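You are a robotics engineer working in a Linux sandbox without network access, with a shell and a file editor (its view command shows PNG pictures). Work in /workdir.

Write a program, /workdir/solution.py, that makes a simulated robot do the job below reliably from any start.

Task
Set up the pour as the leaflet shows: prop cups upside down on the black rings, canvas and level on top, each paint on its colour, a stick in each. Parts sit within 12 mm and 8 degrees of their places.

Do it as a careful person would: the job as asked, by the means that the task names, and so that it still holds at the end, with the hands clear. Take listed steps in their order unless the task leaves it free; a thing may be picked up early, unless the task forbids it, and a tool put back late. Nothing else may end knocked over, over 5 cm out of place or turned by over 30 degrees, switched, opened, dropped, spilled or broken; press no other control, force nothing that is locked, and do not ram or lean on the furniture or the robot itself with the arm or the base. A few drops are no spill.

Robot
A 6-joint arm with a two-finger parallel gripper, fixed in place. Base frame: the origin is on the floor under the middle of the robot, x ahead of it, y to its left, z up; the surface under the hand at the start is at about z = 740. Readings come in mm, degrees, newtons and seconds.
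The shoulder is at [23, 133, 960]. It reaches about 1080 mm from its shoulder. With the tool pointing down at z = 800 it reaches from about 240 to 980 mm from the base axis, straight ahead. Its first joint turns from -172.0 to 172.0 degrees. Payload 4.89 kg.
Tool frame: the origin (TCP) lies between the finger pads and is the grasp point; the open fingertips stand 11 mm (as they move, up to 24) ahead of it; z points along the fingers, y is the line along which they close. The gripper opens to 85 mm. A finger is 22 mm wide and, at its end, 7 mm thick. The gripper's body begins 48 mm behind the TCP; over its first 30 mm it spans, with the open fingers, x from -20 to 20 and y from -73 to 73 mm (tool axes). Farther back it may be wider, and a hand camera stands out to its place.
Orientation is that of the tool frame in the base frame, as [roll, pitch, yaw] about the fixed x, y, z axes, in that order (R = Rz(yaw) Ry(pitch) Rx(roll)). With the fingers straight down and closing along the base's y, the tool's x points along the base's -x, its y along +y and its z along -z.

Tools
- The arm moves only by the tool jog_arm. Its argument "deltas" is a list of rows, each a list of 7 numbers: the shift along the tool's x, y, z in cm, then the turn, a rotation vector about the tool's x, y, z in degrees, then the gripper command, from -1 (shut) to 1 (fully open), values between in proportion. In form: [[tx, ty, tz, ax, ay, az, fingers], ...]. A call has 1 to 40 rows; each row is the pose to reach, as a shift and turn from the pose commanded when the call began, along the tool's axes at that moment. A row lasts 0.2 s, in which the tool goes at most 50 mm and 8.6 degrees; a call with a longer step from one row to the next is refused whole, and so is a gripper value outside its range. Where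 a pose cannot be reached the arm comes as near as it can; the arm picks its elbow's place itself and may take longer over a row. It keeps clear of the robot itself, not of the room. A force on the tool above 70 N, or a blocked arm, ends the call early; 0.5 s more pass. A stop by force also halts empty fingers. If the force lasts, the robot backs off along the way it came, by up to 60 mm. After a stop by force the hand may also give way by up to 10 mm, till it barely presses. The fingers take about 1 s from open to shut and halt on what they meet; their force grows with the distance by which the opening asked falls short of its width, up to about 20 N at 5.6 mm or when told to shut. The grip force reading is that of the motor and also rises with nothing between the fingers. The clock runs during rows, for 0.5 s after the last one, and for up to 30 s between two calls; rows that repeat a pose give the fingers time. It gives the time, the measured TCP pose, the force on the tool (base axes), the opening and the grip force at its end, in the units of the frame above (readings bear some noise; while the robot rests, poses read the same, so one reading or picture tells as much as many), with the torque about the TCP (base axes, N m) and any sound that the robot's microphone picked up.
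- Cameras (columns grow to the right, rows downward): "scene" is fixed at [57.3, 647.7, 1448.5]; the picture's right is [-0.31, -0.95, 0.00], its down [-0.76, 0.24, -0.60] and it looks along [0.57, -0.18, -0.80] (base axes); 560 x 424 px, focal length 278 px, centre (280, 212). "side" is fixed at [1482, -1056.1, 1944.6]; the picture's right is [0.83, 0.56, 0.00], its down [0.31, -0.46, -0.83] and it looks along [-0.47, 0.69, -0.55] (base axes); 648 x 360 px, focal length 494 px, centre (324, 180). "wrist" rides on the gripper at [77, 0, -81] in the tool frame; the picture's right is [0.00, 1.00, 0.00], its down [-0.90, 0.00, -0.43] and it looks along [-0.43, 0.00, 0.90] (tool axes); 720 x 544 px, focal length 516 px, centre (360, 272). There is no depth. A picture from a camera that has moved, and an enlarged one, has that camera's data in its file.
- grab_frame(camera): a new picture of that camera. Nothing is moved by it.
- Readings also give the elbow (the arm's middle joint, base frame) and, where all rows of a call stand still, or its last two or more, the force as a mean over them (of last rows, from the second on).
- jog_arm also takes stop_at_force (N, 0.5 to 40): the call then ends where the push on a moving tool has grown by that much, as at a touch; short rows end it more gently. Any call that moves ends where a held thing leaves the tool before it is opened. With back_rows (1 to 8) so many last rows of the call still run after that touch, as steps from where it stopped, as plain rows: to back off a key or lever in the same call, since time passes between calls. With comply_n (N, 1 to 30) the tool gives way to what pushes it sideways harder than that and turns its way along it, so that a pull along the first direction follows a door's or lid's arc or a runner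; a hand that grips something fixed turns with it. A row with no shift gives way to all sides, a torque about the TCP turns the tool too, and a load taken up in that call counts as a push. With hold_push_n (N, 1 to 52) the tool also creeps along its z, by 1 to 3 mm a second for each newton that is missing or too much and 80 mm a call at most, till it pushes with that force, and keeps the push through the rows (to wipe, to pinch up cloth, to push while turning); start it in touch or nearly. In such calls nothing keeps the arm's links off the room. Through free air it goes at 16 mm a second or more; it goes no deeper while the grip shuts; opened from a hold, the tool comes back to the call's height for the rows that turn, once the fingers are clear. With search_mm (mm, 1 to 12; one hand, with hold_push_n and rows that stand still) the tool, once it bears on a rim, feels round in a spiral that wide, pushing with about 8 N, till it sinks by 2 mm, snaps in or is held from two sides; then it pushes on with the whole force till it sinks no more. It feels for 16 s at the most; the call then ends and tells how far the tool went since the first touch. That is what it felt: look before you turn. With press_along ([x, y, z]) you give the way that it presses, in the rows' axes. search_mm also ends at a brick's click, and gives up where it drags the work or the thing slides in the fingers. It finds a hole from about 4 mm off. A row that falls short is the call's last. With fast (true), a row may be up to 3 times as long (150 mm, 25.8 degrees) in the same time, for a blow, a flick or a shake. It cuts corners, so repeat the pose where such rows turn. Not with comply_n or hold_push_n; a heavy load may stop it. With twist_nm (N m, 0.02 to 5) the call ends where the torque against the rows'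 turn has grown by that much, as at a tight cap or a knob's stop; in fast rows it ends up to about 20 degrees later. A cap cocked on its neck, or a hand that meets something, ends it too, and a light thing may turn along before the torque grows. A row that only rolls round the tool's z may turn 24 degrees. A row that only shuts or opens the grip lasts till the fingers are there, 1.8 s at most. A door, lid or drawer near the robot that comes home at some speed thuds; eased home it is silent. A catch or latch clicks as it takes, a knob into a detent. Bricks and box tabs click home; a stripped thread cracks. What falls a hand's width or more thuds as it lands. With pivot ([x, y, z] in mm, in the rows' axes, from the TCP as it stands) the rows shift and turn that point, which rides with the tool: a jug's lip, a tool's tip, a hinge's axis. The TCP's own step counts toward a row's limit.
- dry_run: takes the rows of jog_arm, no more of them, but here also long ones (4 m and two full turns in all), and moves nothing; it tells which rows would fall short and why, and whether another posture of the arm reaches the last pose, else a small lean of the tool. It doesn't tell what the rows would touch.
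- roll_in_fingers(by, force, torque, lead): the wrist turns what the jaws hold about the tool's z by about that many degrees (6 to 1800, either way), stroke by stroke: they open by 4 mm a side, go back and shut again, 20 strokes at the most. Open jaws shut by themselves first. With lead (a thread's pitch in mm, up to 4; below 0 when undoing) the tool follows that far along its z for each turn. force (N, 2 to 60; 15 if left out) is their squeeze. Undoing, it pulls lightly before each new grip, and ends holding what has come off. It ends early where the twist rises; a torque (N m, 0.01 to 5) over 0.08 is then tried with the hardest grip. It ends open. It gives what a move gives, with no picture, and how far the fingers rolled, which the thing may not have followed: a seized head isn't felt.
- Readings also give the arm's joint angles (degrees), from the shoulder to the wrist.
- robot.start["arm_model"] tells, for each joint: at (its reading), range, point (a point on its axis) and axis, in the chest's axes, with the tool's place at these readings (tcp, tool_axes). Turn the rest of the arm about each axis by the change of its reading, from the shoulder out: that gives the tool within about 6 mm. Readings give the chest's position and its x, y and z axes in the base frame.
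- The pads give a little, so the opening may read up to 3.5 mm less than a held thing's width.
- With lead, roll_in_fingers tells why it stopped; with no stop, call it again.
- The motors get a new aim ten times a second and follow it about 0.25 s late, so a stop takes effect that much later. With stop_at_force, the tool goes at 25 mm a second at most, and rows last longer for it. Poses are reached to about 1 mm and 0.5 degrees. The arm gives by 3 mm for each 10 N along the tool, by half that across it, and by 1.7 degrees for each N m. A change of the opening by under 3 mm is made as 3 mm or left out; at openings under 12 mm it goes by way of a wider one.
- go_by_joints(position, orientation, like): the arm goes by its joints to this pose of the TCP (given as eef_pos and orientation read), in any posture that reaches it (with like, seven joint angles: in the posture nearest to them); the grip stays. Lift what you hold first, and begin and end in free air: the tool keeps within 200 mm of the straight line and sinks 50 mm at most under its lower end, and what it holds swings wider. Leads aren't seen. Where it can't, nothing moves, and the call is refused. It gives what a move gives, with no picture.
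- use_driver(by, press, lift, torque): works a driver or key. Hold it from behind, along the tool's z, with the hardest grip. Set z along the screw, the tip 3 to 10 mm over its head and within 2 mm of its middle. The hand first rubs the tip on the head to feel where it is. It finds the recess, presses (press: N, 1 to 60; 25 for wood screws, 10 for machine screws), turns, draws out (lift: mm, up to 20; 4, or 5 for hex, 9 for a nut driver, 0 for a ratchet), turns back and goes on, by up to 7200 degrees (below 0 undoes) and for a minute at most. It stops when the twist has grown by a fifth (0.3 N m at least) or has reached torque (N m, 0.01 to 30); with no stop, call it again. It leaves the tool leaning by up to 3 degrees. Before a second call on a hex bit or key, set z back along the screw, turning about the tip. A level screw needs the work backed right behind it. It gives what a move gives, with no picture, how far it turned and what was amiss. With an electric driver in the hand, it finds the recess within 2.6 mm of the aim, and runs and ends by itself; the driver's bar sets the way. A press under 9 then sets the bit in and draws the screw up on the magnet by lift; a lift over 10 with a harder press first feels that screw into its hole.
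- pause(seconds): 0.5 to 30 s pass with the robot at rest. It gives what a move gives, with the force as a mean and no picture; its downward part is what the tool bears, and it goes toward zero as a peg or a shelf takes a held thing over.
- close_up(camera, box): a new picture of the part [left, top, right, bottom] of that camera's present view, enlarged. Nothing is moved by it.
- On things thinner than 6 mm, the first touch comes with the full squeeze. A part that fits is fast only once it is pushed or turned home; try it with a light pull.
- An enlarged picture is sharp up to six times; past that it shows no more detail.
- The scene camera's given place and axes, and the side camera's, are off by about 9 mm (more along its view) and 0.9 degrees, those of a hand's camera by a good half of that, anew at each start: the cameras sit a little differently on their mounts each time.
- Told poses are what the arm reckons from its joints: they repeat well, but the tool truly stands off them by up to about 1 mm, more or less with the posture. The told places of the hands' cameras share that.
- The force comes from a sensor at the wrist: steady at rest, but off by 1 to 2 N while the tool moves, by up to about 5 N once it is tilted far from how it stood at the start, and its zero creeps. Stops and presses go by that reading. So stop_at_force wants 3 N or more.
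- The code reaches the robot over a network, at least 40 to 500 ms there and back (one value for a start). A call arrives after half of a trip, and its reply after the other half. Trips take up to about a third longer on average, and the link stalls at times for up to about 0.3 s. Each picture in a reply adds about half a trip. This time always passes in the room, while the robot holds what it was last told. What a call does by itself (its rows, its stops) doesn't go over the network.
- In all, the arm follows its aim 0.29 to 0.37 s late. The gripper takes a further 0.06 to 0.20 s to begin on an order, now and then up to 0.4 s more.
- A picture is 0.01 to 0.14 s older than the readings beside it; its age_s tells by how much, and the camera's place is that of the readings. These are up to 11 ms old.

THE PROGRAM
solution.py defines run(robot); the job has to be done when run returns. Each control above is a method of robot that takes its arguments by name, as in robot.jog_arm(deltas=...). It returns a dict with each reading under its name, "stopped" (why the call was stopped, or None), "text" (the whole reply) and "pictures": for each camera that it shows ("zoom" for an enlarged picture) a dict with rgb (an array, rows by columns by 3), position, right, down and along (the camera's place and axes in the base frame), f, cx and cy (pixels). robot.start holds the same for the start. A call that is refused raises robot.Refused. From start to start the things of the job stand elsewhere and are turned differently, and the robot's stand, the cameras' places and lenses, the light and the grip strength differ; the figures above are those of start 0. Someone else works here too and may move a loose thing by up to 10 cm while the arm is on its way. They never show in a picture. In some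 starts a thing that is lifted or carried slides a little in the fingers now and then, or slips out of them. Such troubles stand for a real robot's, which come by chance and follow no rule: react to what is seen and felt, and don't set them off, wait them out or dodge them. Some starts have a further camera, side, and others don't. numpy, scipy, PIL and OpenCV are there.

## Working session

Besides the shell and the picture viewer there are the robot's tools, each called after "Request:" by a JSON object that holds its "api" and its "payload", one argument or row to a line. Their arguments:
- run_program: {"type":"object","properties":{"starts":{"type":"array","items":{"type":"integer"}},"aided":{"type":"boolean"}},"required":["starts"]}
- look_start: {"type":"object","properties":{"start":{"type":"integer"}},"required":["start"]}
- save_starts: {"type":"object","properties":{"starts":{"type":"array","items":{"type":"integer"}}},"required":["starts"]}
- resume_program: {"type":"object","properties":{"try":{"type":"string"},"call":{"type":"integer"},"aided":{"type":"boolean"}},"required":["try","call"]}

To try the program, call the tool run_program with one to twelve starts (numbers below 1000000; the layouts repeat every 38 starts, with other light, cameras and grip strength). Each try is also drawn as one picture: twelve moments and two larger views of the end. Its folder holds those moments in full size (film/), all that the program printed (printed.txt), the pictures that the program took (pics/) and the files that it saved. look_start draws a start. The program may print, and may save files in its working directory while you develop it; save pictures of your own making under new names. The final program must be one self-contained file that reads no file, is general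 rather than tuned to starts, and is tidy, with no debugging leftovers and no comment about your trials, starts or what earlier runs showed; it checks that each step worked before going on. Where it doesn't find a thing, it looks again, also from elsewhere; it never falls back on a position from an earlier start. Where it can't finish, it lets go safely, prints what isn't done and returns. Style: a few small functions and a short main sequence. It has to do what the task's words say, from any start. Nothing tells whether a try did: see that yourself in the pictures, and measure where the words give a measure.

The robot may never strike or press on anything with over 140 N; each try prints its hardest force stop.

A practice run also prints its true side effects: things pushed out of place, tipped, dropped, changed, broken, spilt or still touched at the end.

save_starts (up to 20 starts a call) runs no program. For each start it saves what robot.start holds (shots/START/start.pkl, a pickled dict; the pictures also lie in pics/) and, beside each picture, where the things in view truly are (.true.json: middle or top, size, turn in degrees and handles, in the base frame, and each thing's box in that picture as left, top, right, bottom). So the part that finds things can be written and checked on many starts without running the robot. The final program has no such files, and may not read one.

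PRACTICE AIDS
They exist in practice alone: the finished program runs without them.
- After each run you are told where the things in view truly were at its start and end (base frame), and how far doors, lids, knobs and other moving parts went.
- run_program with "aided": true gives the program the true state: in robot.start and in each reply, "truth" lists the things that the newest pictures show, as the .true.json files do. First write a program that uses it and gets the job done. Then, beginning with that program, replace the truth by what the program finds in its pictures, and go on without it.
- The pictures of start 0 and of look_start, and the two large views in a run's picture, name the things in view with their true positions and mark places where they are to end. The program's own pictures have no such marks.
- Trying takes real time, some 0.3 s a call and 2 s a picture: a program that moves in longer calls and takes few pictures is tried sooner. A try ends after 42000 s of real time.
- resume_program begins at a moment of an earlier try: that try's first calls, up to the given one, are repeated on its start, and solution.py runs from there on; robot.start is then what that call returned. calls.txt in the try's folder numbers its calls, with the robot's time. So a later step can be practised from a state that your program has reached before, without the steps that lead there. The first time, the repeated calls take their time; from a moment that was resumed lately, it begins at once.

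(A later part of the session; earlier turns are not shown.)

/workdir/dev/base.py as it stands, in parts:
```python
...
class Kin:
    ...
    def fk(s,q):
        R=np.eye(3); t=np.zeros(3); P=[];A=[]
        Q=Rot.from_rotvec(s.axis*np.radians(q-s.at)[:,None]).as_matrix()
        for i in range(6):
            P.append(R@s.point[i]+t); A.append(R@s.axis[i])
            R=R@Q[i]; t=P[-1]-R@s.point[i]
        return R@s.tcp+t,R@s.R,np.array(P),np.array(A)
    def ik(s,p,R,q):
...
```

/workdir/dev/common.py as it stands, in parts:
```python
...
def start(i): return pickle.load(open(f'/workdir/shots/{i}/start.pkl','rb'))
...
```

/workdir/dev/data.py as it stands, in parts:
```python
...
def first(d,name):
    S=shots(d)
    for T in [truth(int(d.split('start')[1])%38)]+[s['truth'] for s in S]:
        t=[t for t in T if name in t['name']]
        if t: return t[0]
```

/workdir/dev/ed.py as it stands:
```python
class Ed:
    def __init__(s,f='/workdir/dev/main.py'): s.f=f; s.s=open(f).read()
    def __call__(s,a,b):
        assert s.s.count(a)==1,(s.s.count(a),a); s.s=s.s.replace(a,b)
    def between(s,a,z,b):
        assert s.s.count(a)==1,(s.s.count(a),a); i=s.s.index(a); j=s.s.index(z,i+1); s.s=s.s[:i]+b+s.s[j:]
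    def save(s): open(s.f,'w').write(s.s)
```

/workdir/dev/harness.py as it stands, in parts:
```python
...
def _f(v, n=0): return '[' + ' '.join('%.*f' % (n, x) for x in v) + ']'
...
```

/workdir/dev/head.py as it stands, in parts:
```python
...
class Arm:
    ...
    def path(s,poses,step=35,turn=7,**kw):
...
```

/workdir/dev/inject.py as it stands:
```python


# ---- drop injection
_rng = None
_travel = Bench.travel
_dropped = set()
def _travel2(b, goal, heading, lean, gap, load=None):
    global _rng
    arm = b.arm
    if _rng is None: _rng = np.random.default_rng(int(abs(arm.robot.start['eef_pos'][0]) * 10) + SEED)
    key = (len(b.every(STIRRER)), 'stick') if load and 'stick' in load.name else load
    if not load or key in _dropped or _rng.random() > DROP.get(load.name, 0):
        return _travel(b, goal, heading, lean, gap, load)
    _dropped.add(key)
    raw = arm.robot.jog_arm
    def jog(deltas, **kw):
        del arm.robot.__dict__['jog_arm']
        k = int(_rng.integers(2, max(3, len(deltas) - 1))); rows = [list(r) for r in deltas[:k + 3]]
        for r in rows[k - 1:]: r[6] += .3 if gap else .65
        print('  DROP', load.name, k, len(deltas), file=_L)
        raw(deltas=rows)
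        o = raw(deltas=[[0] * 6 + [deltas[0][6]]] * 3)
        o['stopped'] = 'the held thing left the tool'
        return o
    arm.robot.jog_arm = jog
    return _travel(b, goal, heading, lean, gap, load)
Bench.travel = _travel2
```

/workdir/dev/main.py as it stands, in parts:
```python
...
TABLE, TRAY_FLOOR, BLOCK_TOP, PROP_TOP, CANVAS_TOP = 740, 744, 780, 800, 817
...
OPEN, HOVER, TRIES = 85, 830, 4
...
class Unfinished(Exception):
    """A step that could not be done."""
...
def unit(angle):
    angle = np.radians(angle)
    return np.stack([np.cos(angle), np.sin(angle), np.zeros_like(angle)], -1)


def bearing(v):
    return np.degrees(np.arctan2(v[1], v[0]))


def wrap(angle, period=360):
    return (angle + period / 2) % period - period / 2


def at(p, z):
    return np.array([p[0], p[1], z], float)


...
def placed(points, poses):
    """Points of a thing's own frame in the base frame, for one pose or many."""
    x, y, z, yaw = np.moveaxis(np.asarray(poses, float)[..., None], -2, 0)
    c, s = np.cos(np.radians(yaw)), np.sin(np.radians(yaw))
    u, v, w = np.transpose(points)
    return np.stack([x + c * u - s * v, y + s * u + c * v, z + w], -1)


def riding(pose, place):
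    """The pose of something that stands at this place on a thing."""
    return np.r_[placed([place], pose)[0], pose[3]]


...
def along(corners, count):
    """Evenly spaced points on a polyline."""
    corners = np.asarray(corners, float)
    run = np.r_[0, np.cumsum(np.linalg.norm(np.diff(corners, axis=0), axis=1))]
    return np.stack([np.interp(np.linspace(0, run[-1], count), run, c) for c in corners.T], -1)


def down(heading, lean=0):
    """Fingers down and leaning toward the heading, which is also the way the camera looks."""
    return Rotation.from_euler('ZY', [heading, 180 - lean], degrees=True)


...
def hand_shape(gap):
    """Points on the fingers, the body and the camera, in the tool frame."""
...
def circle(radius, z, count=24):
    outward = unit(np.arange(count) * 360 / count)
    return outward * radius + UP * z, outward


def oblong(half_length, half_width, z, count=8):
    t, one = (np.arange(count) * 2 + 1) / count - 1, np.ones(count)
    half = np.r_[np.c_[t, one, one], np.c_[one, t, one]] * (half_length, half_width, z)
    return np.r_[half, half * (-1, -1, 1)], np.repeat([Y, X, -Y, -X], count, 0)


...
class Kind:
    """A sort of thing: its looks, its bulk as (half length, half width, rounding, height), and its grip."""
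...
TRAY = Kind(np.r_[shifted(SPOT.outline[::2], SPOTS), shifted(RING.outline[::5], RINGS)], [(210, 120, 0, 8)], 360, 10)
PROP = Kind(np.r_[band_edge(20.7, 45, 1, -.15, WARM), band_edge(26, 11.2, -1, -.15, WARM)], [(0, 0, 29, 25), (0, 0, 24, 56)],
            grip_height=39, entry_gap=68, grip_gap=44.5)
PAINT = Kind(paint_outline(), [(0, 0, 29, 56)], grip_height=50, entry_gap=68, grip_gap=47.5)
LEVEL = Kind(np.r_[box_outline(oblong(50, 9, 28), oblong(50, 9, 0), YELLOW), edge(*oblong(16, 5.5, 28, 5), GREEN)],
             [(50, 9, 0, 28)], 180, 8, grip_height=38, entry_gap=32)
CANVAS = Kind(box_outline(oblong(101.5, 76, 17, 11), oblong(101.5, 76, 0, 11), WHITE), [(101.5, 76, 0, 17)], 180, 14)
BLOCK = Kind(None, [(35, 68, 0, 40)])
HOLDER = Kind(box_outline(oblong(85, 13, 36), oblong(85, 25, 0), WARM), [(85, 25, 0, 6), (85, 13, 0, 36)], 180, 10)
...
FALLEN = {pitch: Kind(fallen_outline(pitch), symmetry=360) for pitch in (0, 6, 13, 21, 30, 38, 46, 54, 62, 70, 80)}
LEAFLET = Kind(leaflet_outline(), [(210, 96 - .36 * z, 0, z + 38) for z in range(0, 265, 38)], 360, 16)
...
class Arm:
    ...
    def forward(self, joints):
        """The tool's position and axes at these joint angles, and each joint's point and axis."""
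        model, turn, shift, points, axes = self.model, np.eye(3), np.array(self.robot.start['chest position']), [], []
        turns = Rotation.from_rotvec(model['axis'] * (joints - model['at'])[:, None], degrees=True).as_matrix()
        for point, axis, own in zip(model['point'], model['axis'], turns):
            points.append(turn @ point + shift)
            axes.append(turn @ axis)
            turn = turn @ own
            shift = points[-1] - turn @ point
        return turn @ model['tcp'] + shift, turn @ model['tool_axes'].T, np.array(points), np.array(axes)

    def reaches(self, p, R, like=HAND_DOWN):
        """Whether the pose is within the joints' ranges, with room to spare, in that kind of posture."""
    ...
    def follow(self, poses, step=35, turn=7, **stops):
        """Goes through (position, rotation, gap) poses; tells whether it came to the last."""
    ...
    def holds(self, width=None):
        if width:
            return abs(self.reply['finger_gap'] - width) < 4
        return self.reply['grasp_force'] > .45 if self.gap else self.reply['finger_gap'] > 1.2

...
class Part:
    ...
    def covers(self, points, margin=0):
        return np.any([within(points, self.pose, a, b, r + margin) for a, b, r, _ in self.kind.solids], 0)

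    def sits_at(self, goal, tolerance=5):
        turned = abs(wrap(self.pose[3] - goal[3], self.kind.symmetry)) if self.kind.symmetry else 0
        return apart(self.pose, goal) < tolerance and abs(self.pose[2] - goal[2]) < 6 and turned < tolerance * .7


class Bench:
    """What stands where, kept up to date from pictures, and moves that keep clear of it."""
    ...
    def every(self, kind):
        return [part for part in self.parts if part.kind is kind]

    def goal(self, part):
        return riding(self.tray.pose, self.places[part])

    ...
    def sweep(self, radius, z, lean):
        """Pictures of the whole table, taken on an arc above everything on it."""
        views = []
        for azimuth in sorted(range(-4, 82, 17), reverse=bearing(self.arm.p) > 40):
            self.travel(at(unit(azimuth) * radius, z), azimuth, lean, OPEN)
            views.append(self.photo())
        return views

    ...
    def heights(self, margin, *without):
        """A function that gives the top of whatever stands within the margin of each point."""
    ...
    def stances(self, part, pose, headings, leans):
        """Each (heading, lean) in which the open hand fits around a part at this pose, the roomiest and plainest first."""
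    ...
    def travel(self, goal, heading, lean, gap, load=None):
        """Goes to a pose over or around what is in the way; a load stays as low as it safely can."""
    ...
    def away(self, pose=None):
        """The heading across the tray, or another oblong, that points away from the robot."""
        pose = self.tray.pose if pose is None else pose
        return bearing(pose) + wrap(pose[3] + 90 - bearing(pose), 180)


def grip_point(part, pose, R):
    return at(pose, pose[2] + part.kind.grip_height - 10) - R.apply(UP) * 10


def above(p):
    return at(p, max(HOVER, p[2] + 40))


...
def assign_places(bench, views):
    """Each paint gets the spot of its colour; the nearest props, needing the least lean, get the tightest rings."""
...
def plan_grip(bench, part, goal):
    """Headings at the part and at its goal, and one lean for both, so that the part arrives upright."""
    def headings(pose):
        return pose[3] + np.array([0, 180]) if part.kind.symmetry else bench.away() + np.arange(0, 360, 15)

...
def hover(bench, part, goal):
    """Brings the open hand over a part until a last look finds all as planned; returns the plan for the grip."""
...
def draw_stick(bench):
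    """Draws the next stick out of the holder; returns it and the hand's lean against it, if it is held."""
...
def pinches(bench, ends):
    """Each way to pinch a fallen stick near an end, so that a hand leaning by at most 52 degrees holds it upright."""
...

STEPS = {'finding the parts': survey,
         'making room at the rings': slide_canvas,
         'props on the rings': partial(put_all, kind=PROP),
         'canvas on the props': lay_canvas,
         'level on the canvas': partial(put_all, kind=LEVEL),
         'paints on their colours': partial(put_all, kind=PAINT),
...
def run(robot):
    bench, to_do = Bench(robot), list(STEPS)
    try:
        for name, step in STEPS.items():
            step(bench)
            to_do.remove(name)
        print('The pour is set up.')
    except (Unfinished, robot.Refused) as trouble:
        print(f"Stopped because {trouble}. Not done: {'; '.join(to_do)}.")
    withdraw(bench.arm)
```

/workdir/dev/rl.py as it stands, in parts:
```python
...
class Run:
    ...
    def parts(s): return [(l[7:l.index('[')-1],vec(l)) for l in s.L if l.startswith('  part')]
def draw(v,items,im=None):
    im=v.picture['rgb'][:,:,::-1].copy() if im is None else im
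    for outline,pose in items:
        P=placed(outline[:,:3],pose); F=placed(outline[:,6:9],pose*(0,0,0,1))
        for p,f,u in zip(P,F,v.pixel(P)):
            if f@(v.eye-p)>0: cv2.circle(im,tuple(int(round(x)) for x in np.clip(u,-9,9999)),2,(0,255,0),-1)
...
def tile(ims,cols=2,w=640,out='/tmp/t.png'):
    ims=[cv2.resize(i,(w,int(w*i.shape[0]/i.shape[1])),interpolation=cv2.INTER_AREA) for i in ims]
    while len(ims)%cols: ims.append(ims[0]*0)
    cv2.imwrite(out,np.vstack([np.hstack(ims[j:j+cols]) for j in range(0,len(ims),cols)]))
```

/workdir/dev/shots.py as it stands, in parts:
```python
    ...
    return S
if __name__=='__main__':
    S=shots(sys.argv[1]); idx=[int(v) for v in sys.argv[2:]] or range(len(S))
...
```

```bash
cd /workdir && cat dev/common.py | head -40; python - <<'E'
import sys,glob,os; sys.path.insert(0,'dev')
from rl import *
import pickle
lay={}
for d in sorted(glob.glob('runs/02[2-9]*')+glob.glob('runs/030*')):
    try: r=Run(os.path.basename(d)); P=r.parts()
    except Exception as e: continue
    if len(P)==14: lay[int(d.split('start')[1])%38]=P
print(sorted(lay),len(lay))
pickle.dump(lay,open('dev/layouts.pkl','wb'))
K={'tray':TRAY,'canvas':CANVAS,'prop cup':PROP,'paint cup':PAINT,'level':LEVEL,'stick holder':HOLDER,'leaflet':LEAFLET,'block':BLOCK}
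def ring(n,p):
    a,b,r,_=K[n].solids[0]
    return placed(circle(r,0,48)[0] if r else oblong(a,b,0,30)[0],p)
from collections import defaultdict
D=defaultdict(list); R=defaultdict(list)
for P in lay.values():
    for i,(n,p) in enumerate(P):
        R[n].append((np.hypot(*p[:2]),bearing(p)))
        for m,q in P[:i]:
            D[m,n].append(np.linalg.norm(ring(n,p)[:,None,:2]-ring(m,q)[None,:,:2],axis=2).min())
for k,v in D.items():
    if min(v)<80: print(k,np.sort(v)[:4].round())
for k,v in R.items(): print(k,np.min(v,0).round(),np.max(v,0).round())
E
```

```text
import pickle,json,numpy as np,cv2,glob,os
def truth(i):
    T={}
    for c in ('scene','wrist','side'):
        f=f'/workdir/shots/{i}/pics/000_{c}.true.json'
        if os.path.exists(f):
            for t in json.load(open(f))['things']: T[(t['name'],tuple(t['centre']))]=t
    return list(T.values())
def start(i): return pickle.load(open(f'/workdir/shots/{i}/start.pkl','rb'))
def loadpic(png):
    d=json.load(open(png[:-4]+'.json')); d={k:(np.array(v) if isinstance(v,list) else v) for k,v in d.items()}
    d['rgb']=cv2.imread(png)[:,:,::-1].copy(); return d
def proj(c,P):
    d=np.asarray(P,float)-c['position']; z=d@c['along']
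    return np.stack([c['cx']+c['f']*(d@c['right'])/z,c['cy']+c['f']*(d@c['down'])/z],-1)
def hit(c,uv,z):
    uv=np.asarray(uv,float); r=c['along']+((uv[...,0]-c['cx'])/c['f'])[...,None]*c['right']+((uv[...,1]-c['cy'])/c['f'])[...,None]*c['down']
    return c['position']+r*((z-c['position'][2])/r[...,2])[...,None]
[0, 1, 2, 3, 4, 5, 6, 7, 8, 9, 10, 11, 12, 13, 14, 15, 16, 17, 18, 19, 20, 21, 22, 23, 24, 25, 26, 27, 28, 29, 30, 31, 32, 33, 34, 35, 36, 37] 38
('tray', 'canvas') [0. 0. 1. 1.]
('tray', 'prop cup') [19. 20. 21. 22.]
('canvas', 'prop cup') [18. 18. 20. 21.]
('prop cup', 'prop cup') [16. 20. 22. 23.]
('tray', 'paint cup') [22. 24. 25. 29.]
('paint cup', 'paint cup') [24. 26. 26. 28.]
('tray', 'level') [20. 28. 29. 29.]
('prop cup', 'level') [29. 39. 48. 48.]
('paint cup', 'level') [29. 45. 52. 53.]
('tray', 'stick holder') [23. 25. 25. 26.]
('paint cup', 'stick holder') [29. 29. 29. 30.]
('level', 'stick holder') [27. 29. 29. 37.]
('tray', 'leaflet') [29. 58. 80. 89.]
('prop cup', 'leaflet') [40. 42. 49. 50.]
('paint cup', 'leaflet') [34. 37. 38. 43.]
('level', 'leaflet') [38. 39. 40. 42.]
('stick holder', 'leaflet') [ 66.  69.  88. 104.]
('tray', 'block') [24. 25. 25. 27.]
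('canvas', 'block') [8. 8. 8. 8.]
('prop cup', 'block') [32. 34. 36. 38.]
tray [554.  33.] [802.  50.]
canvas [589.  64.] [760.  85.]
prop cup [704.  48.] [1050.   79.]
paint cup [508.  -5.] [1086.   38.]
level [516.  18.] [979.  56.]
stick holder [731.   8.] [964.  30.]
leaflet [961.  30.] [1147.   52.]
block [589.  64.] [760.  85.]
```

```bash
cd /workdir && nproc && cat > dev/fake.py <<'E'
import sys,pickle,time,traceback,io,contextlib,os; sys.path.insert(0,'/workdir/dev')
import numpy as np, main as M
from main import *
from base import Kin
from common import truth,start
np.set_printoptions(precision=0,suppress=True,linewidth=200)
K6=[0,1,3,4,5,6]
LAY=pickle.load(open('/workdir/dev/layouts.pkl','rb'))
K={'tray':TRAY,'canvas':CANVAS,'prop cup':PROP,'paint cup':PAINT,'level':LEVEL,'stick holder':HOLDER,'leaflet':LEAFLET,'block':BLOCK}
def ring(n,p):
    a,b,r,_=K[n].solids[0]
    return placed(circle(r,0,48)[0] if r else oblong(a,b,0,30)[0],p)
def clear(n,p,P,gap):
    return not any(Part(m,K[m],q).covers(ring(n,p),gap).any() or Part(n,K[n],p).covers(ring(m,q),gap).any() for m,q in P)
def layout(i):
    if i<38: return [(n,p.copy()) for n,p in LAY[i]]
    g=np.random.default_rng(i); gap=float(os.environ.get('GAP',18))
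    while True:
        B=LAY[int(g.integers(38))]; tray=B[0][1]+np.r_[g.uniform(-15,15,2),0,g.uniform(-3,3)]; P=[('tray',tray)]
        for k in (1,12,11,10,2,3,4,5,6,7,8,9):
            for _ in range(200):
                O=LAY[int(g.integers(38))]; n,p=O[k]; p=p+np.r_[tray[:2]-O[0][1][:2]+g.uniform(-15,15,2),0,g.uniform(-4,4)]
                if n=='canvas':
                    if clear('block',p,P,22): P+=[(n,p),('block',p-(0,0,40,0))]; break
                elif clear(n,p,P,{'leaflet':30}.get(n,gap)) and (n=='leaflet' or np.hypot(*p[:2])<{'prop cup':1070,'paint cup':1095}.get(n,1000)): P.append((n,p)); break
            else: break
        else: return P
class Fake:
    class Refused(Exception): pass
    def __init__(s,i):
        s.start=start(i%38); s.k=Kin(s.start); s.q=np.array(s.start['joint angles'])[K6]; s.gap=85; s.notes=[]; s.rows=0; s.spare=np.full(6,999.)
    def reply(s):
        p,R,_,_=s.k.fk(s.q); g=s.gap
        if g<1: g=17 if abs(R[2,2])<.5 else 10 if p[2]>850 and s.stick else 18
        return dict(eef_pos=p,orientation=Rotation.from_matrix(R).as_euler('xyz',degrees=True),stopped=None,finger_gap=g,grasp_force=5)
    stick=False
    def jog_arm(s,deltas,**kw):
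        p0,R0,_,_=s.k.fk(s.q); last=np.zeros(7); assert len(deltas)<=40
        for d in np.array(deltas):
            assert np.linalg.norm(d[:3]-last[:3])<5 and (Rotation.from_rotvec(last[3:6],degrees=True).inv()*Rotation.from_rotvec(d[3:6],degrees=True)).magnitude()<np.radians(8.6); last=d
            p=p0+R0@d[:3]*10; R=R0@Rotation.from_rotvec(d[3:6],degrees=True).as_matrix(); q=s.k.ik(p,R,s.q); s.gap=(d[6]+1)*42.5; s.rows+=1
            if q is None or (q<s.k.range[:,0]).any() or (q>s.k.range[:,1]).any():
                s.notes.append(('short',[f.name for f in traceback.extract_stack()[-5:-2]],p,q)); break
            s.spare=np.minimum(s.spare,np.minimum(q-s.k.range[:,0],s.k.range[:,1]-q)); s.q=q
        return s.reply()
    def dry_run(s,deltas): return dict(text='ok')
    def pause(s,seconds): return s.reply()
    def go_by_joints(s,position,orientation,like): s.q=np.array(like)[K6]; return s.reply()
def one(i):
    r=Fake(i); L=[]; B=[]
    def survey(b):
        B.append(b); b.sweep(560,1150,10)
        b.parts=[Part(n,K[n],p,n not in('block','leaflet')) for n,p in layout(i)]
        b.tray=b.parts[0]
        for turn in (80,-80):
            h=b.away()+turn; b.travel(at(b.tray.pose[:3]-unit(h)*110,1060),h,0,OPEN)
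        M.mean_hue=lambda *a:np.random.uniform(0,360); np.random.seed(i); assign_places(b,[])
    STEPS['finding the parts']=survey; Bench.photo=lambda s:None; Bench.track=lambda *a:True
    def search(k,v,c,*a): r.stick=True; return [(c.copy(),1)]
    Kind.search=search
    st=M.plan_grip; jw=M.jaws; tr=Bench.travel; hi=[]
    def stance(b,part,goal):
        h,h2,l=st(b,part,goal)
        if abs(l)>24 and not part.sits_at(goal): L.append('%s:%d>%d/%d'%(part.name[:3],wrap(h-bearing(part.pose)),wrap(h2-bearing(goal)),l))
        return h,h2,l
    sk=[]
    def jaws(b,pose,off,skew,*a): sk.append(skew); return jw(b,pose,off,skew,*a)
    M.plan_grip=stance; M.jaws=jaws; t0=time.time(); o=io.StringIO()
    with contextlib.redirect_stdout(o): M.run(r)
    M.plan_grip=st; M.jaws=jw; o=o.getvalue().strip()
    print(i,'ok' if 'set up' in o else 'FAIL '+o.split('. Not done: ')[0][16:]+' @'+o.split('Not done: ')[1].split(';')[0],'%.0fs'%(time.time()-t0),'skew',sk[-1:],' '.join(dict.fromkeys(L)),r.notes[:1] or '',flush=True)
    return B[0]
if __name__=='__main__':
    for i in map(int,sys.argv[1:]): one(i)
E
export OMP_NUM_THREADS=1 OPENBLAS_NUM_THREADS=1; time python dev/fake.py 0 100 101
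```

```text
2
0 ok 15s skew [0]  
100 ok 15s skew [0]  
101 ok 15s skew [0] pai:-8>21/32 
real	0m44.626s
user	0m32.717s
sys	0m11.901s
```

```bash
cd /workdir && cat > dev/fakeall.sh <<'E'
cd /workdir; export OMP_NUM_THREADS=1 OPENBLAS_NUM_THREADS=1 MALLOC_TRIM_THRESHOLD_=1000000000 MALLOC_MMAP_THRESHOLD_=1000000000
(python dev/fake.py $(seq $1 2 $2) > /tmp/a.txt 2>&1 &  python dev/fake.py $(seq $(($1+1)) 2 $2) > /tmp/b.txt 2>&1; wait); cat /tmp/a.txt /tmp/b.txt | sort -n > /tmp/fake_$1.txt; wc -l < /tmp/fake_$1.txt; grep -E "FAIL|short|Error" /tmp/fake_$1.txt | cut -c1-220
E
time bash dev/fakeall.sh 100 179
```

```text
80
115 FAIL there is no room for the hand at the level @level on the canvas 5s skew [0]  
121 FAIL there is no room for the hand at the prop cup @props on the rings 5s skew []  
125 FAIL there is no room for the hand at the prop cup @props on the rings 5s skew []  
155 FAIL the way is blocked @level on the canvas 6s skew [0]  
169 FAIL there is no room for the hand at the prop cup @props on the rings 5s skew []  
real	7m15.416s
user	13m56.855s
sys	0m0.489s
```

```bash
cd /workdir && cat > dev/plot.py <<'E'
import sys; sys.path.insert(0,'/workdir/dev')
from fake import *
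import cv2
from rl import tile
ims=[]
for i in map(int,sys.argv[1:]):
    tr=Bench.travel; last={}
    pg=M.plan_grip
    def pg2(b,part,goal): last['part']=part; return pg(b,part,goal)
    M.plan_grip=pg2
    b=one(i); M.plan_grip=pg
    im=np.full((620,620,3),255,np.uint8); px=lambda p:(int(60+p[0]/2),int(560-p[1]/2))
    cv2.circle(im,px((0,0)),8,(0,0,0),-1)
    for r in (600,800,1000): cv2.circle(im,px((0,0)),r//2,(220,220,220),1)
    for p in b.parts:
        if p.name=='stick': continue
        h=cv2.convexHull(np.array([px(q) for q in ring(p.name,p.pose)]))
        cv2.polylines(im,[h],True,(0,0,255) if p is last.get('part') else (0,0,0),1); cv2.putText(im,p.name[:3],px(p.pose),0,.35,(150,0,0))
    cv2.circle(im,px(b.goal(last['part'])),5,(0,0,255),-1)
    print('   ',last['part'].name,last['part'].pose,'r %.0f'%np.hypot(*last['part'].pose[:2]),'goal',b.goal(last['part']))
    cv2.putText(im,str(i),(10,20),0,.7,(0,0,0)); ims.append(im)
tile(ims,3,520)
E
python dev/plot.py 115 121 125 155 169
```

```text
115 FAIL there is no room for the hand at the level @level on the canvas 6s skew [0]  
    level [793.5 474.4 740.   13.7] r 925 goal [457.9 493.5 817.  315.7]
121 FAIL there is no room for the hand at the prop cup @props on the rings 6s skew []  
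    prop cup [434.6 976.2 740.   -3.6] r 1069 goal [512.9 538.3 744.  311.7]
125 FAIL there is no room for the hand at the prop cup @props on the rings 6s skew []  
    prop cup [402.9 987.9 740.   -2.9] r 1067 goal [481.5 550.7 744.  308.8]
155 FAIL the way is blocked @level on the canvas 8s skew [0]  
    level [857.5 348.6 740.   -5.7] r 926 goal [464.1 457.4 817.  314.2]
169 FAIL there is no room for the hand at the prop cup @props on the rings 6s skew []  
    prop cup [464.1 956.9 740.    2.5] r 1064 goal [531.  558.9 744.  315. ]
```

View /tmp/t.png

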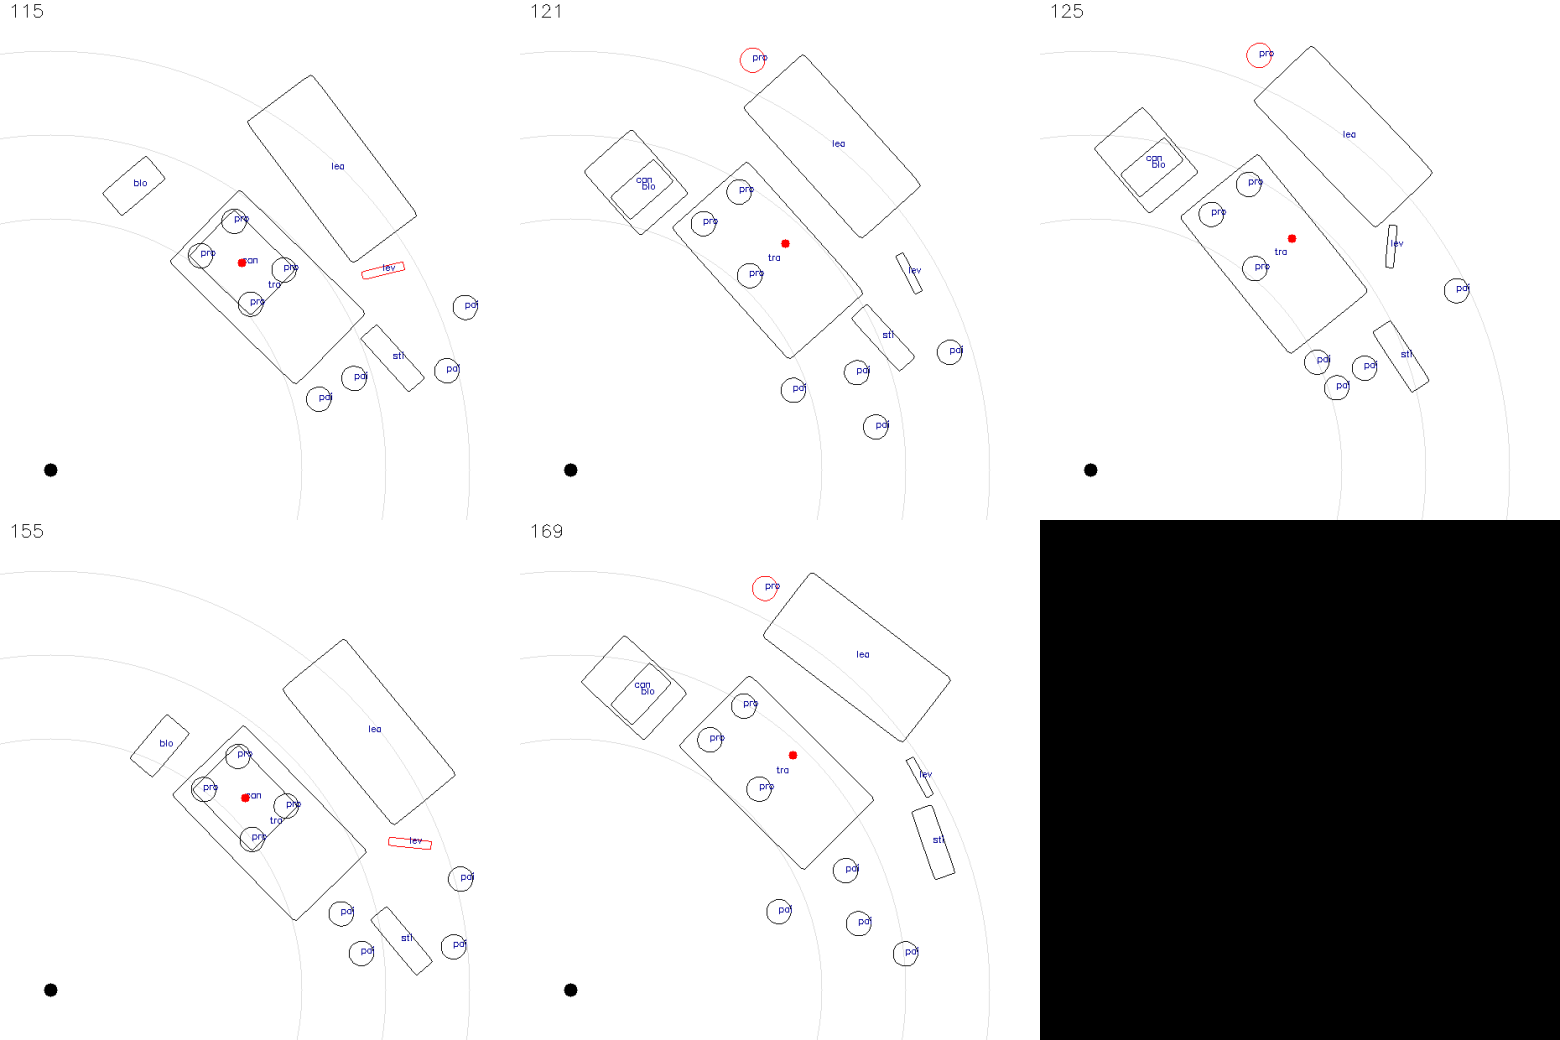

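```bash
cd /workdir && cat > /tmp/an.py <<'E'
import sys; sys.path.insert(0,'/workdir/dev')
from fake import *
for i in map(int,sys.argv[1:]):
    last={}; pg=M.plan_grip
    def pg2(b,part,goal): last['part']=part; return pg(b,part,goal)
    M.plan_grip=pg2; b=one(i); M.plan_grip=pg; part=last['part']; lf=b.every(LEAFLET)[0]
    print('  gap to leaflet',np.linalg.norm(ring(part.name,part.pose)[:,None,:2]-ring('leaflet',lf.pose)[None,:,:2],axis=2).min().round())
    shape=hand_shape(part.kind.entry_gap); tops={m:b.heights(m,part,b.tray) for m in (-6,-3,0,3,8,14)}
    for off in ((0,-15,15,-30,30) if part.kind is LEVEL else (0,)):
      res=[]
      for h in (part.pose[3]+np.array([0,180]) if part.kind is LEVEL else np.arange(-30,150,5)):
        for l in range(-56,57,4):
            R=down(h,l); p=grip_point(part,riding(part.pose,X*off),R); pts=p+R.apply(shape)
            m=max([m for m in tops if (pts[:,2]>tops[m](pts)+2).all()],default=-99)
            if m>-99 and b.arm.reaches(p,R) and b.arm.reaches(above(p),R): res.append((m,int(h),l))
      print('  ',off,sorted(res,key=lambda r:(-r[0],abs(r[2])))[:8])
E
python /tmp/an.py 115 155 121 125 169
```

```text
115 FAIL there is no room for the hand at the level @level on the canvas 7s skew [0]  
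  gap to leaflet 30.0
   0 [(-3, 13, 0), (-3, 13, -4), (-3, 13, 4), (-3, 13, -8), (-3, 13, 8), (-3, 13, 12), (-3, 13, 16), (-3, 13, 20)]
   -15 [(-3, 13, 0), (-3, 13, -4), (-3, 13, 4), (-3, 13, -8), (-3, 13, 8), (-3, 13, -12), (-3, 13, 12), (-3, 13, 16)]
   15 [(-3, 13, 0), (-3, 13, -4), (-3, 13, 4), (-3, 13, 8), (-3, 13, 12), (-3, 13, 16), (-3, 13, 20), (-3, 13, 24)]
   -30 [(-3, 13, 0), (-3, 13, -4), (-3, 13, 4), (-3, 13, -8), (-3, 13, 8), (-3, 13, -12), (-3, 13, 12), (-3, 13, 16)]
   30 [(0, 13, 0), (-3, 13, 4), (-3, 13, 8), (-3, 13, 12), (-3, 13, 16), (-3, 13, 20), (-3, 13, 24), (-3, 13, 28)]
155 FAIL the way is blocked @level on the canvas 8s skew [0]  
  gap to leaflet 32.0
   0 [(3, -5, -8), (3, 174, 8), (0, -5, -4), (0, 174, 4), (-3, -5, 0), (-3, 174, 0), (-3, -5, 4), (-3, 174, -4)]
   -15 [(0, -5, 32), (0, 174, -32), (0, -5, 36), (0, 174, -36), (0, -5, 40), (0, 174, -40), (0, -5, 44), (0, 174, -44)]
   15 [(8, -5, -4), (8, 174, 4), (3, -5, 0), (3, 174, 0), (3, -5, 4), (3, 174, -4), (-3, -5, 8), (-3, 174, -8)]
   -30 [(3, -5, 20), (3, 174, -20), (3, -5, 40), (3, 174, -40), (3, -5, 44), (3, 174, -44), (3, -5, 48), (3, 174, -48)]
   30 [(14, -5, 0), (14, 174, 0), (14, -5, -4), (14, -5, 4), (14, 174, -4), (14, 174, 4), (8, -5, 8), (8, 174, -8)]
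121 FAIL there is no room for the hand at the prop cup @props on the rings 4s skew []  
  gap to leaflet 41.0
   0 [(0, 40, 44), (0, 40, 56), (-3, 55, 36), (-3, 60, 36), (-3, 65, 36), (-3, 70, 36), (-3, 75, 36), (-3, 80, 36)]
125 FAIL there is no room for the hand at the prop cup @props on the rings 5s skew []  
  gap to leaflet 40.0
   0 [(0, 40, 48), (0, 40, 52), (0, 40, 56), (-3, 55, 36), (-3, 60, 36), (-3, 65, 36), (-3, 70, 36), (-3, 75, 36)]
169 FAIL there is no room for the hand at the prop cup @props on the rings 6s skew []  
  gap to leaflet 35.0
   0 [(8, 35, 48), (8, 35, 52), (8, 35, 56), (3, 35, 44), (3, 40, 48), (3, 40, 52), (3, 40, 56), (0, 40, 40)]
```

```bash
cd /workdir && python - <<'E'
import sys; sys.path.insert(0,'dev')
from ed import Ed
rep=Ed()
rep("        for margin in (14, 8, 3):\n","        for margin in (14, 8, 3, 0):\n")
rep("headings(part.pose), range(-40, 41, 8)):","headings(part.pose), range(-40, 49, 8)):")
rep.between("        swept, top, plans = np.array(","    def away(self, pose=None):",'''        for route in self.routes(start, goal, np.array([R.apply(shape) for R in turns]), load):
            if all(arm.reaches(p, R) for p, R in zip(route[1:], turns[1:])):
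                arrived = arm.follow([(route[0], arm.R, arm.gap)] + [(p, R, gap) for p, R in zip(route, turns)])
                if arrived or load and not arm.holds():
                    return arrived
                break
        raise Unfinished('the way is blocked')

    def routes(self, start, goal, swept, load):
        """Ways on which the swept points pass over everything, the roomiest and then the shortest and lowest first."""
        for margin in (12, 5, 0):
            top, plans = self.heights(margin, load), []
            for corners in self.detours(start, goal, 7 if load else 3):
                route = along([start, *corners, goal], len(swept))
                needed = (top(route[:, None] + swept) - swept[..., 2]).max(1) + 14
                route[:, 2] = np.max([route[:, 2], needed, np.r_[needed[1:], 0], np.r_[0, needed[:-1]]], 0)
                length = np.linalg.norm(np.diff(np.r_[[start], route, [goal]], axis=0), axis=1).sum()
                plans.append((length * (1 + (route[:, 2] - start[2]).mean() / 20 if load else 1), route))
            yield from (route for _, route in sorted(plans, key=lambda plan: plan[0])[:60])

    def detours(self, start, goal, choices):
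        """Corners to go by: none, or two that stay behind the tray's front edge, over the table."""
        yield []
        side, way = unit(bearing(goal - start) + 90), goal - start
        offsets = np.linspace(-25, 25, 2 * choices + 1) * choices
        for (t, u), a, b in product(((.05, .95), (.3, .7)), offsets, offsets):
            corners = [start + way * t + side * a, start + way * u + side * b]
            if not self.tray or all((p - self.tray.pose[:3]) @ unit(self.away()) > -120 for p in corners):
                yield corners

''')
rep.save()
E
export OMP_NUM_THREADS=1; python dev/fake.py 115 155 121 125 169
```

```text
115 FAIL there is no room for the hand at the level @level on the canvas 7s skew [0]  
155 ok 16s skew [0]  
121 ok 17s skew [0] pro:-24>25/48 
125 FAIL there is no room for the hand at the prop cup @props on the rings 7s skew []  
169 FAIL there is no room for the hand at the prop cup @props on the rings 7s skew []  
```

```bash
cd /workdir && sed -i 's/bench.away() + np.arange(0, 360, 15)/bench.away() + np.arange(0, 360, 7.5)/' dev/main.py && export OMP_NUM_THREADS=1 && python dev/fake.py 125 169 && python - <<'E'
import sys; sys.path.insert(0,'dev')
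from ed import Ed
r=Ed('dev/fake.py')
r("clear(n,p,P,{'leaflet':30}.get(n,gap)) and","clear(n,p,P,{'leaflet':30,'level':25}.get(n,gap)) and clear(n,p,[q for q in P if q[0]=='leaflet'],34) and")
r.save()
E
time bash dev/fakeall.sh 200 279
```

```text
125 FAIL there is no room for the hand at the prop cup @props on the rings 9s skew []  
169 FAIL there is no room for the hand at the level @level on the canvas 12s skew [0] pro:-26>28/40 
80
226 ok 15s skew [0] pro:0>2/32 pai:-11>58/32 [('short', ['add_stick', 'stand_stick', 'move'], array([687., 583., 893.]), None)]
240 FAIL there is no room for the hand at the level @level on the canvas 8s skew [0] pro:0>29/40 
259 FAIL there is no room for the hand at the level @level on the canvas 6s skew [0]  
real	8m20.274s
user	16m29.600s
sys	0m0.577s
```

```bash
cd /workdir && export OMP_NUM_THREADS=1; python /tmp/an.py 240 259; python dev/plot.py 240 259 226 | grep -v FAIL
```

```text
240 FAIL there is no room for the hand at the level @level on the canvas 11s skew [0] pro:0>29/40 
  gap to leaflet 49.0
   0 []
   -15 []
   15 []
   -30 []
   30 []
259 FAIL there is no room for the hand at the level @level on the canvas 10s skew [0]  
  gap to leaflet 52.0
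   0 []
   -15 []
   15 []
   -30 []
   30 []
    level [567.2 818.8 740.  150.8] r 996 goal [490.1 620.2 817.  315.6]
    level [588.2 780.  740.  134.5] r 977 goal [508.5 570.7 817.  313.6]
226 ok 22s skew [0] pro:0>2/32 pai:-11>58/32 [('short', ['add_stick', 'stand_stick', 'move'], array([686.5, 583.3, 892.7]), None)]
    paint cup [728.9 510.5 744.  318.1] r 890 goal [728.9 510.5 744.  318.1]
```

View /tmp/t.png

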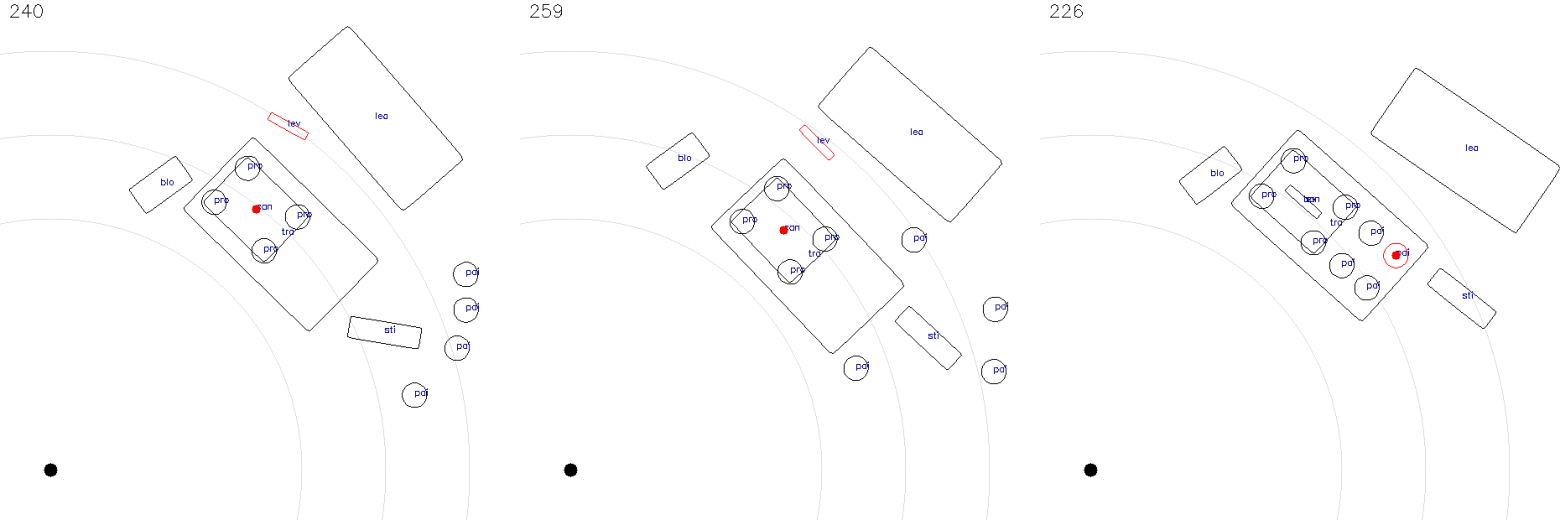

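```bash
cd /workdir && python - <<'E'
import sys; sys.path.insert(0,'dev')
from ed import Ed
rep=Ed()
rep.between("def plan_grip(bench, part, goal):","def hover(bench, part, goal):",'''def plan_grip(bench, part, goal):
    """Headings at the part and at its goal, and one lean for both, so that the part arrives upright.

    Where the hand cannot come square to the level it comes askew, and the jaws turn the level into line.
    """
    def headings(pose):
        return pose[3] + np.array([0, 180]) if part.kind.symmetry else bench.away() + np.arange(0, 360, 7.5)

    at_goal = cache(lambda lean: next(bench.stances(part, goal, headings(goal), [lean]), None))
    for skew in (0, 10, -10, 20, -20) if part.kind.symmetry else (0,):
        for heading, lean in bench.stances(part, part.pose, headings(part.pose) + skew, range(-40, 49, 8)):
            if at_goal(lean):
                return heading, at_goal(lean)[0], lean
    raise Unfinished(f'there is no room for the hand at the {part.name}')


''')
rep("grip_height=38, entry_gap=32)","grip_height=38, entry_gap=42)")
rep("""            p = grip_point(part, goal, down(last, lean))
""","""            p, part.pose[3] = grip_point(part, goal, down(last, lean)), first
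""")
rep('''def draw_stick(bench):''','''def draw_stick(bench, cup):''')
rep("""    lean = next((lean for lean in range(8, 41, 4) if arm.reaches(at(stick.pose, 925), down(heading, lean))), 40)
""","""    lean = next((lean for lean in range(8, 41, 4) if arm.reaches(at(stick.pose, 925), down(heading, lean))
                 and arm.reaches(at(cup.pose[:3] + 30 * unit(bench.away()), 900), down(bench.away(), lean - 20))), 40)
""")
rep("held = draw_stick(bench)","held = draw_stick(bench, cup)")
rep.save()
E
export OMP_NUM_THREADS=1; python dev/fake.py 240 259 226 115 169 155
```

```text
240 ok 24s skew [0] pro:0>29/40 lev:-64>83/40 pai:5>-56/32 
259 ok 23s skew [0] pai:0>57/32 
226 ok 22s skew [0] pro:0>2/32 pai:-11>58/32 
115 ok 23s skew [0] pro:-46>-24/48 
169 ok 19s skew [0]  
155 ok 18s skew [0]  
```

```bash
cd /workdir && cat > /tmp/x.py <<'E'
SEED=1; DROP={'stick':.5}
_pg=plan_grip; _forced={}
def plan_grip(bench,part,goal):
    if part.sits_at(goal,20) : return _pg(bench,part,goal)
    if part.kind is LEVEL:
        for skew in (20,-20):
            for h,l in bench.stances(part,part.pose,part.pose[3]+skew+np.array([0,180]),[32,24]):
                g=next(bench.stances(part,goal,goal[3]+np.array([0,180]),[l]),None)
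                if g: print('  FORCED level',skew,h,l,file=_L); return h,g[0],l
    elif part is [p for p in bench.places if p.kind is part.kind][-1]:
        H=bench.away()+np.arange(0,360,7.5)
        for h,l in bench.stances(part,part.pose,H,[48]):
            g=next(bench.stances(part,goal,H,[l]),None)
            if g: print('  FORCED',part.name,h,l,file=_L); return h,g[0],l
    return _pg(bench,part,goal)
_cc=carry_canvas
def carry_canvas(bench,canvas,goal):
    if canvas.pose[2]==BLOCK_TOP:
        g=np.random.default_rng(int(goal[0])); goal=goal+np.r_[unit(g.uniform(0,360))[:2]*14,0,g.uniform(-6,6)]
    _cc(bench,canvas,goal)
_ff=find_fallen_stick
def find_fallen_stick(bench,places):
    e=_ff(bench,places); print('  FALLEN',_f(e[0]),_f(e[1]),'mid',_f(e.mean(0)),'ways',[(int(w[2]),w[3],int(w[4])) for w in pinches(bench,e)],file=_L); return e
_as=add_stick
def add_stick(bench,cup):
    try: _as(bench,cup); print('  RESULT ok',file=_L)
    except Unfinished as e: print('  RESULT',e,file=_L); raise
E
cat dev/main.py dev/harness.py dev/inject.py /tmp/x.py > solution.py; python -c "import solution"; rm -f log.txt
```

```text
(no output)
```

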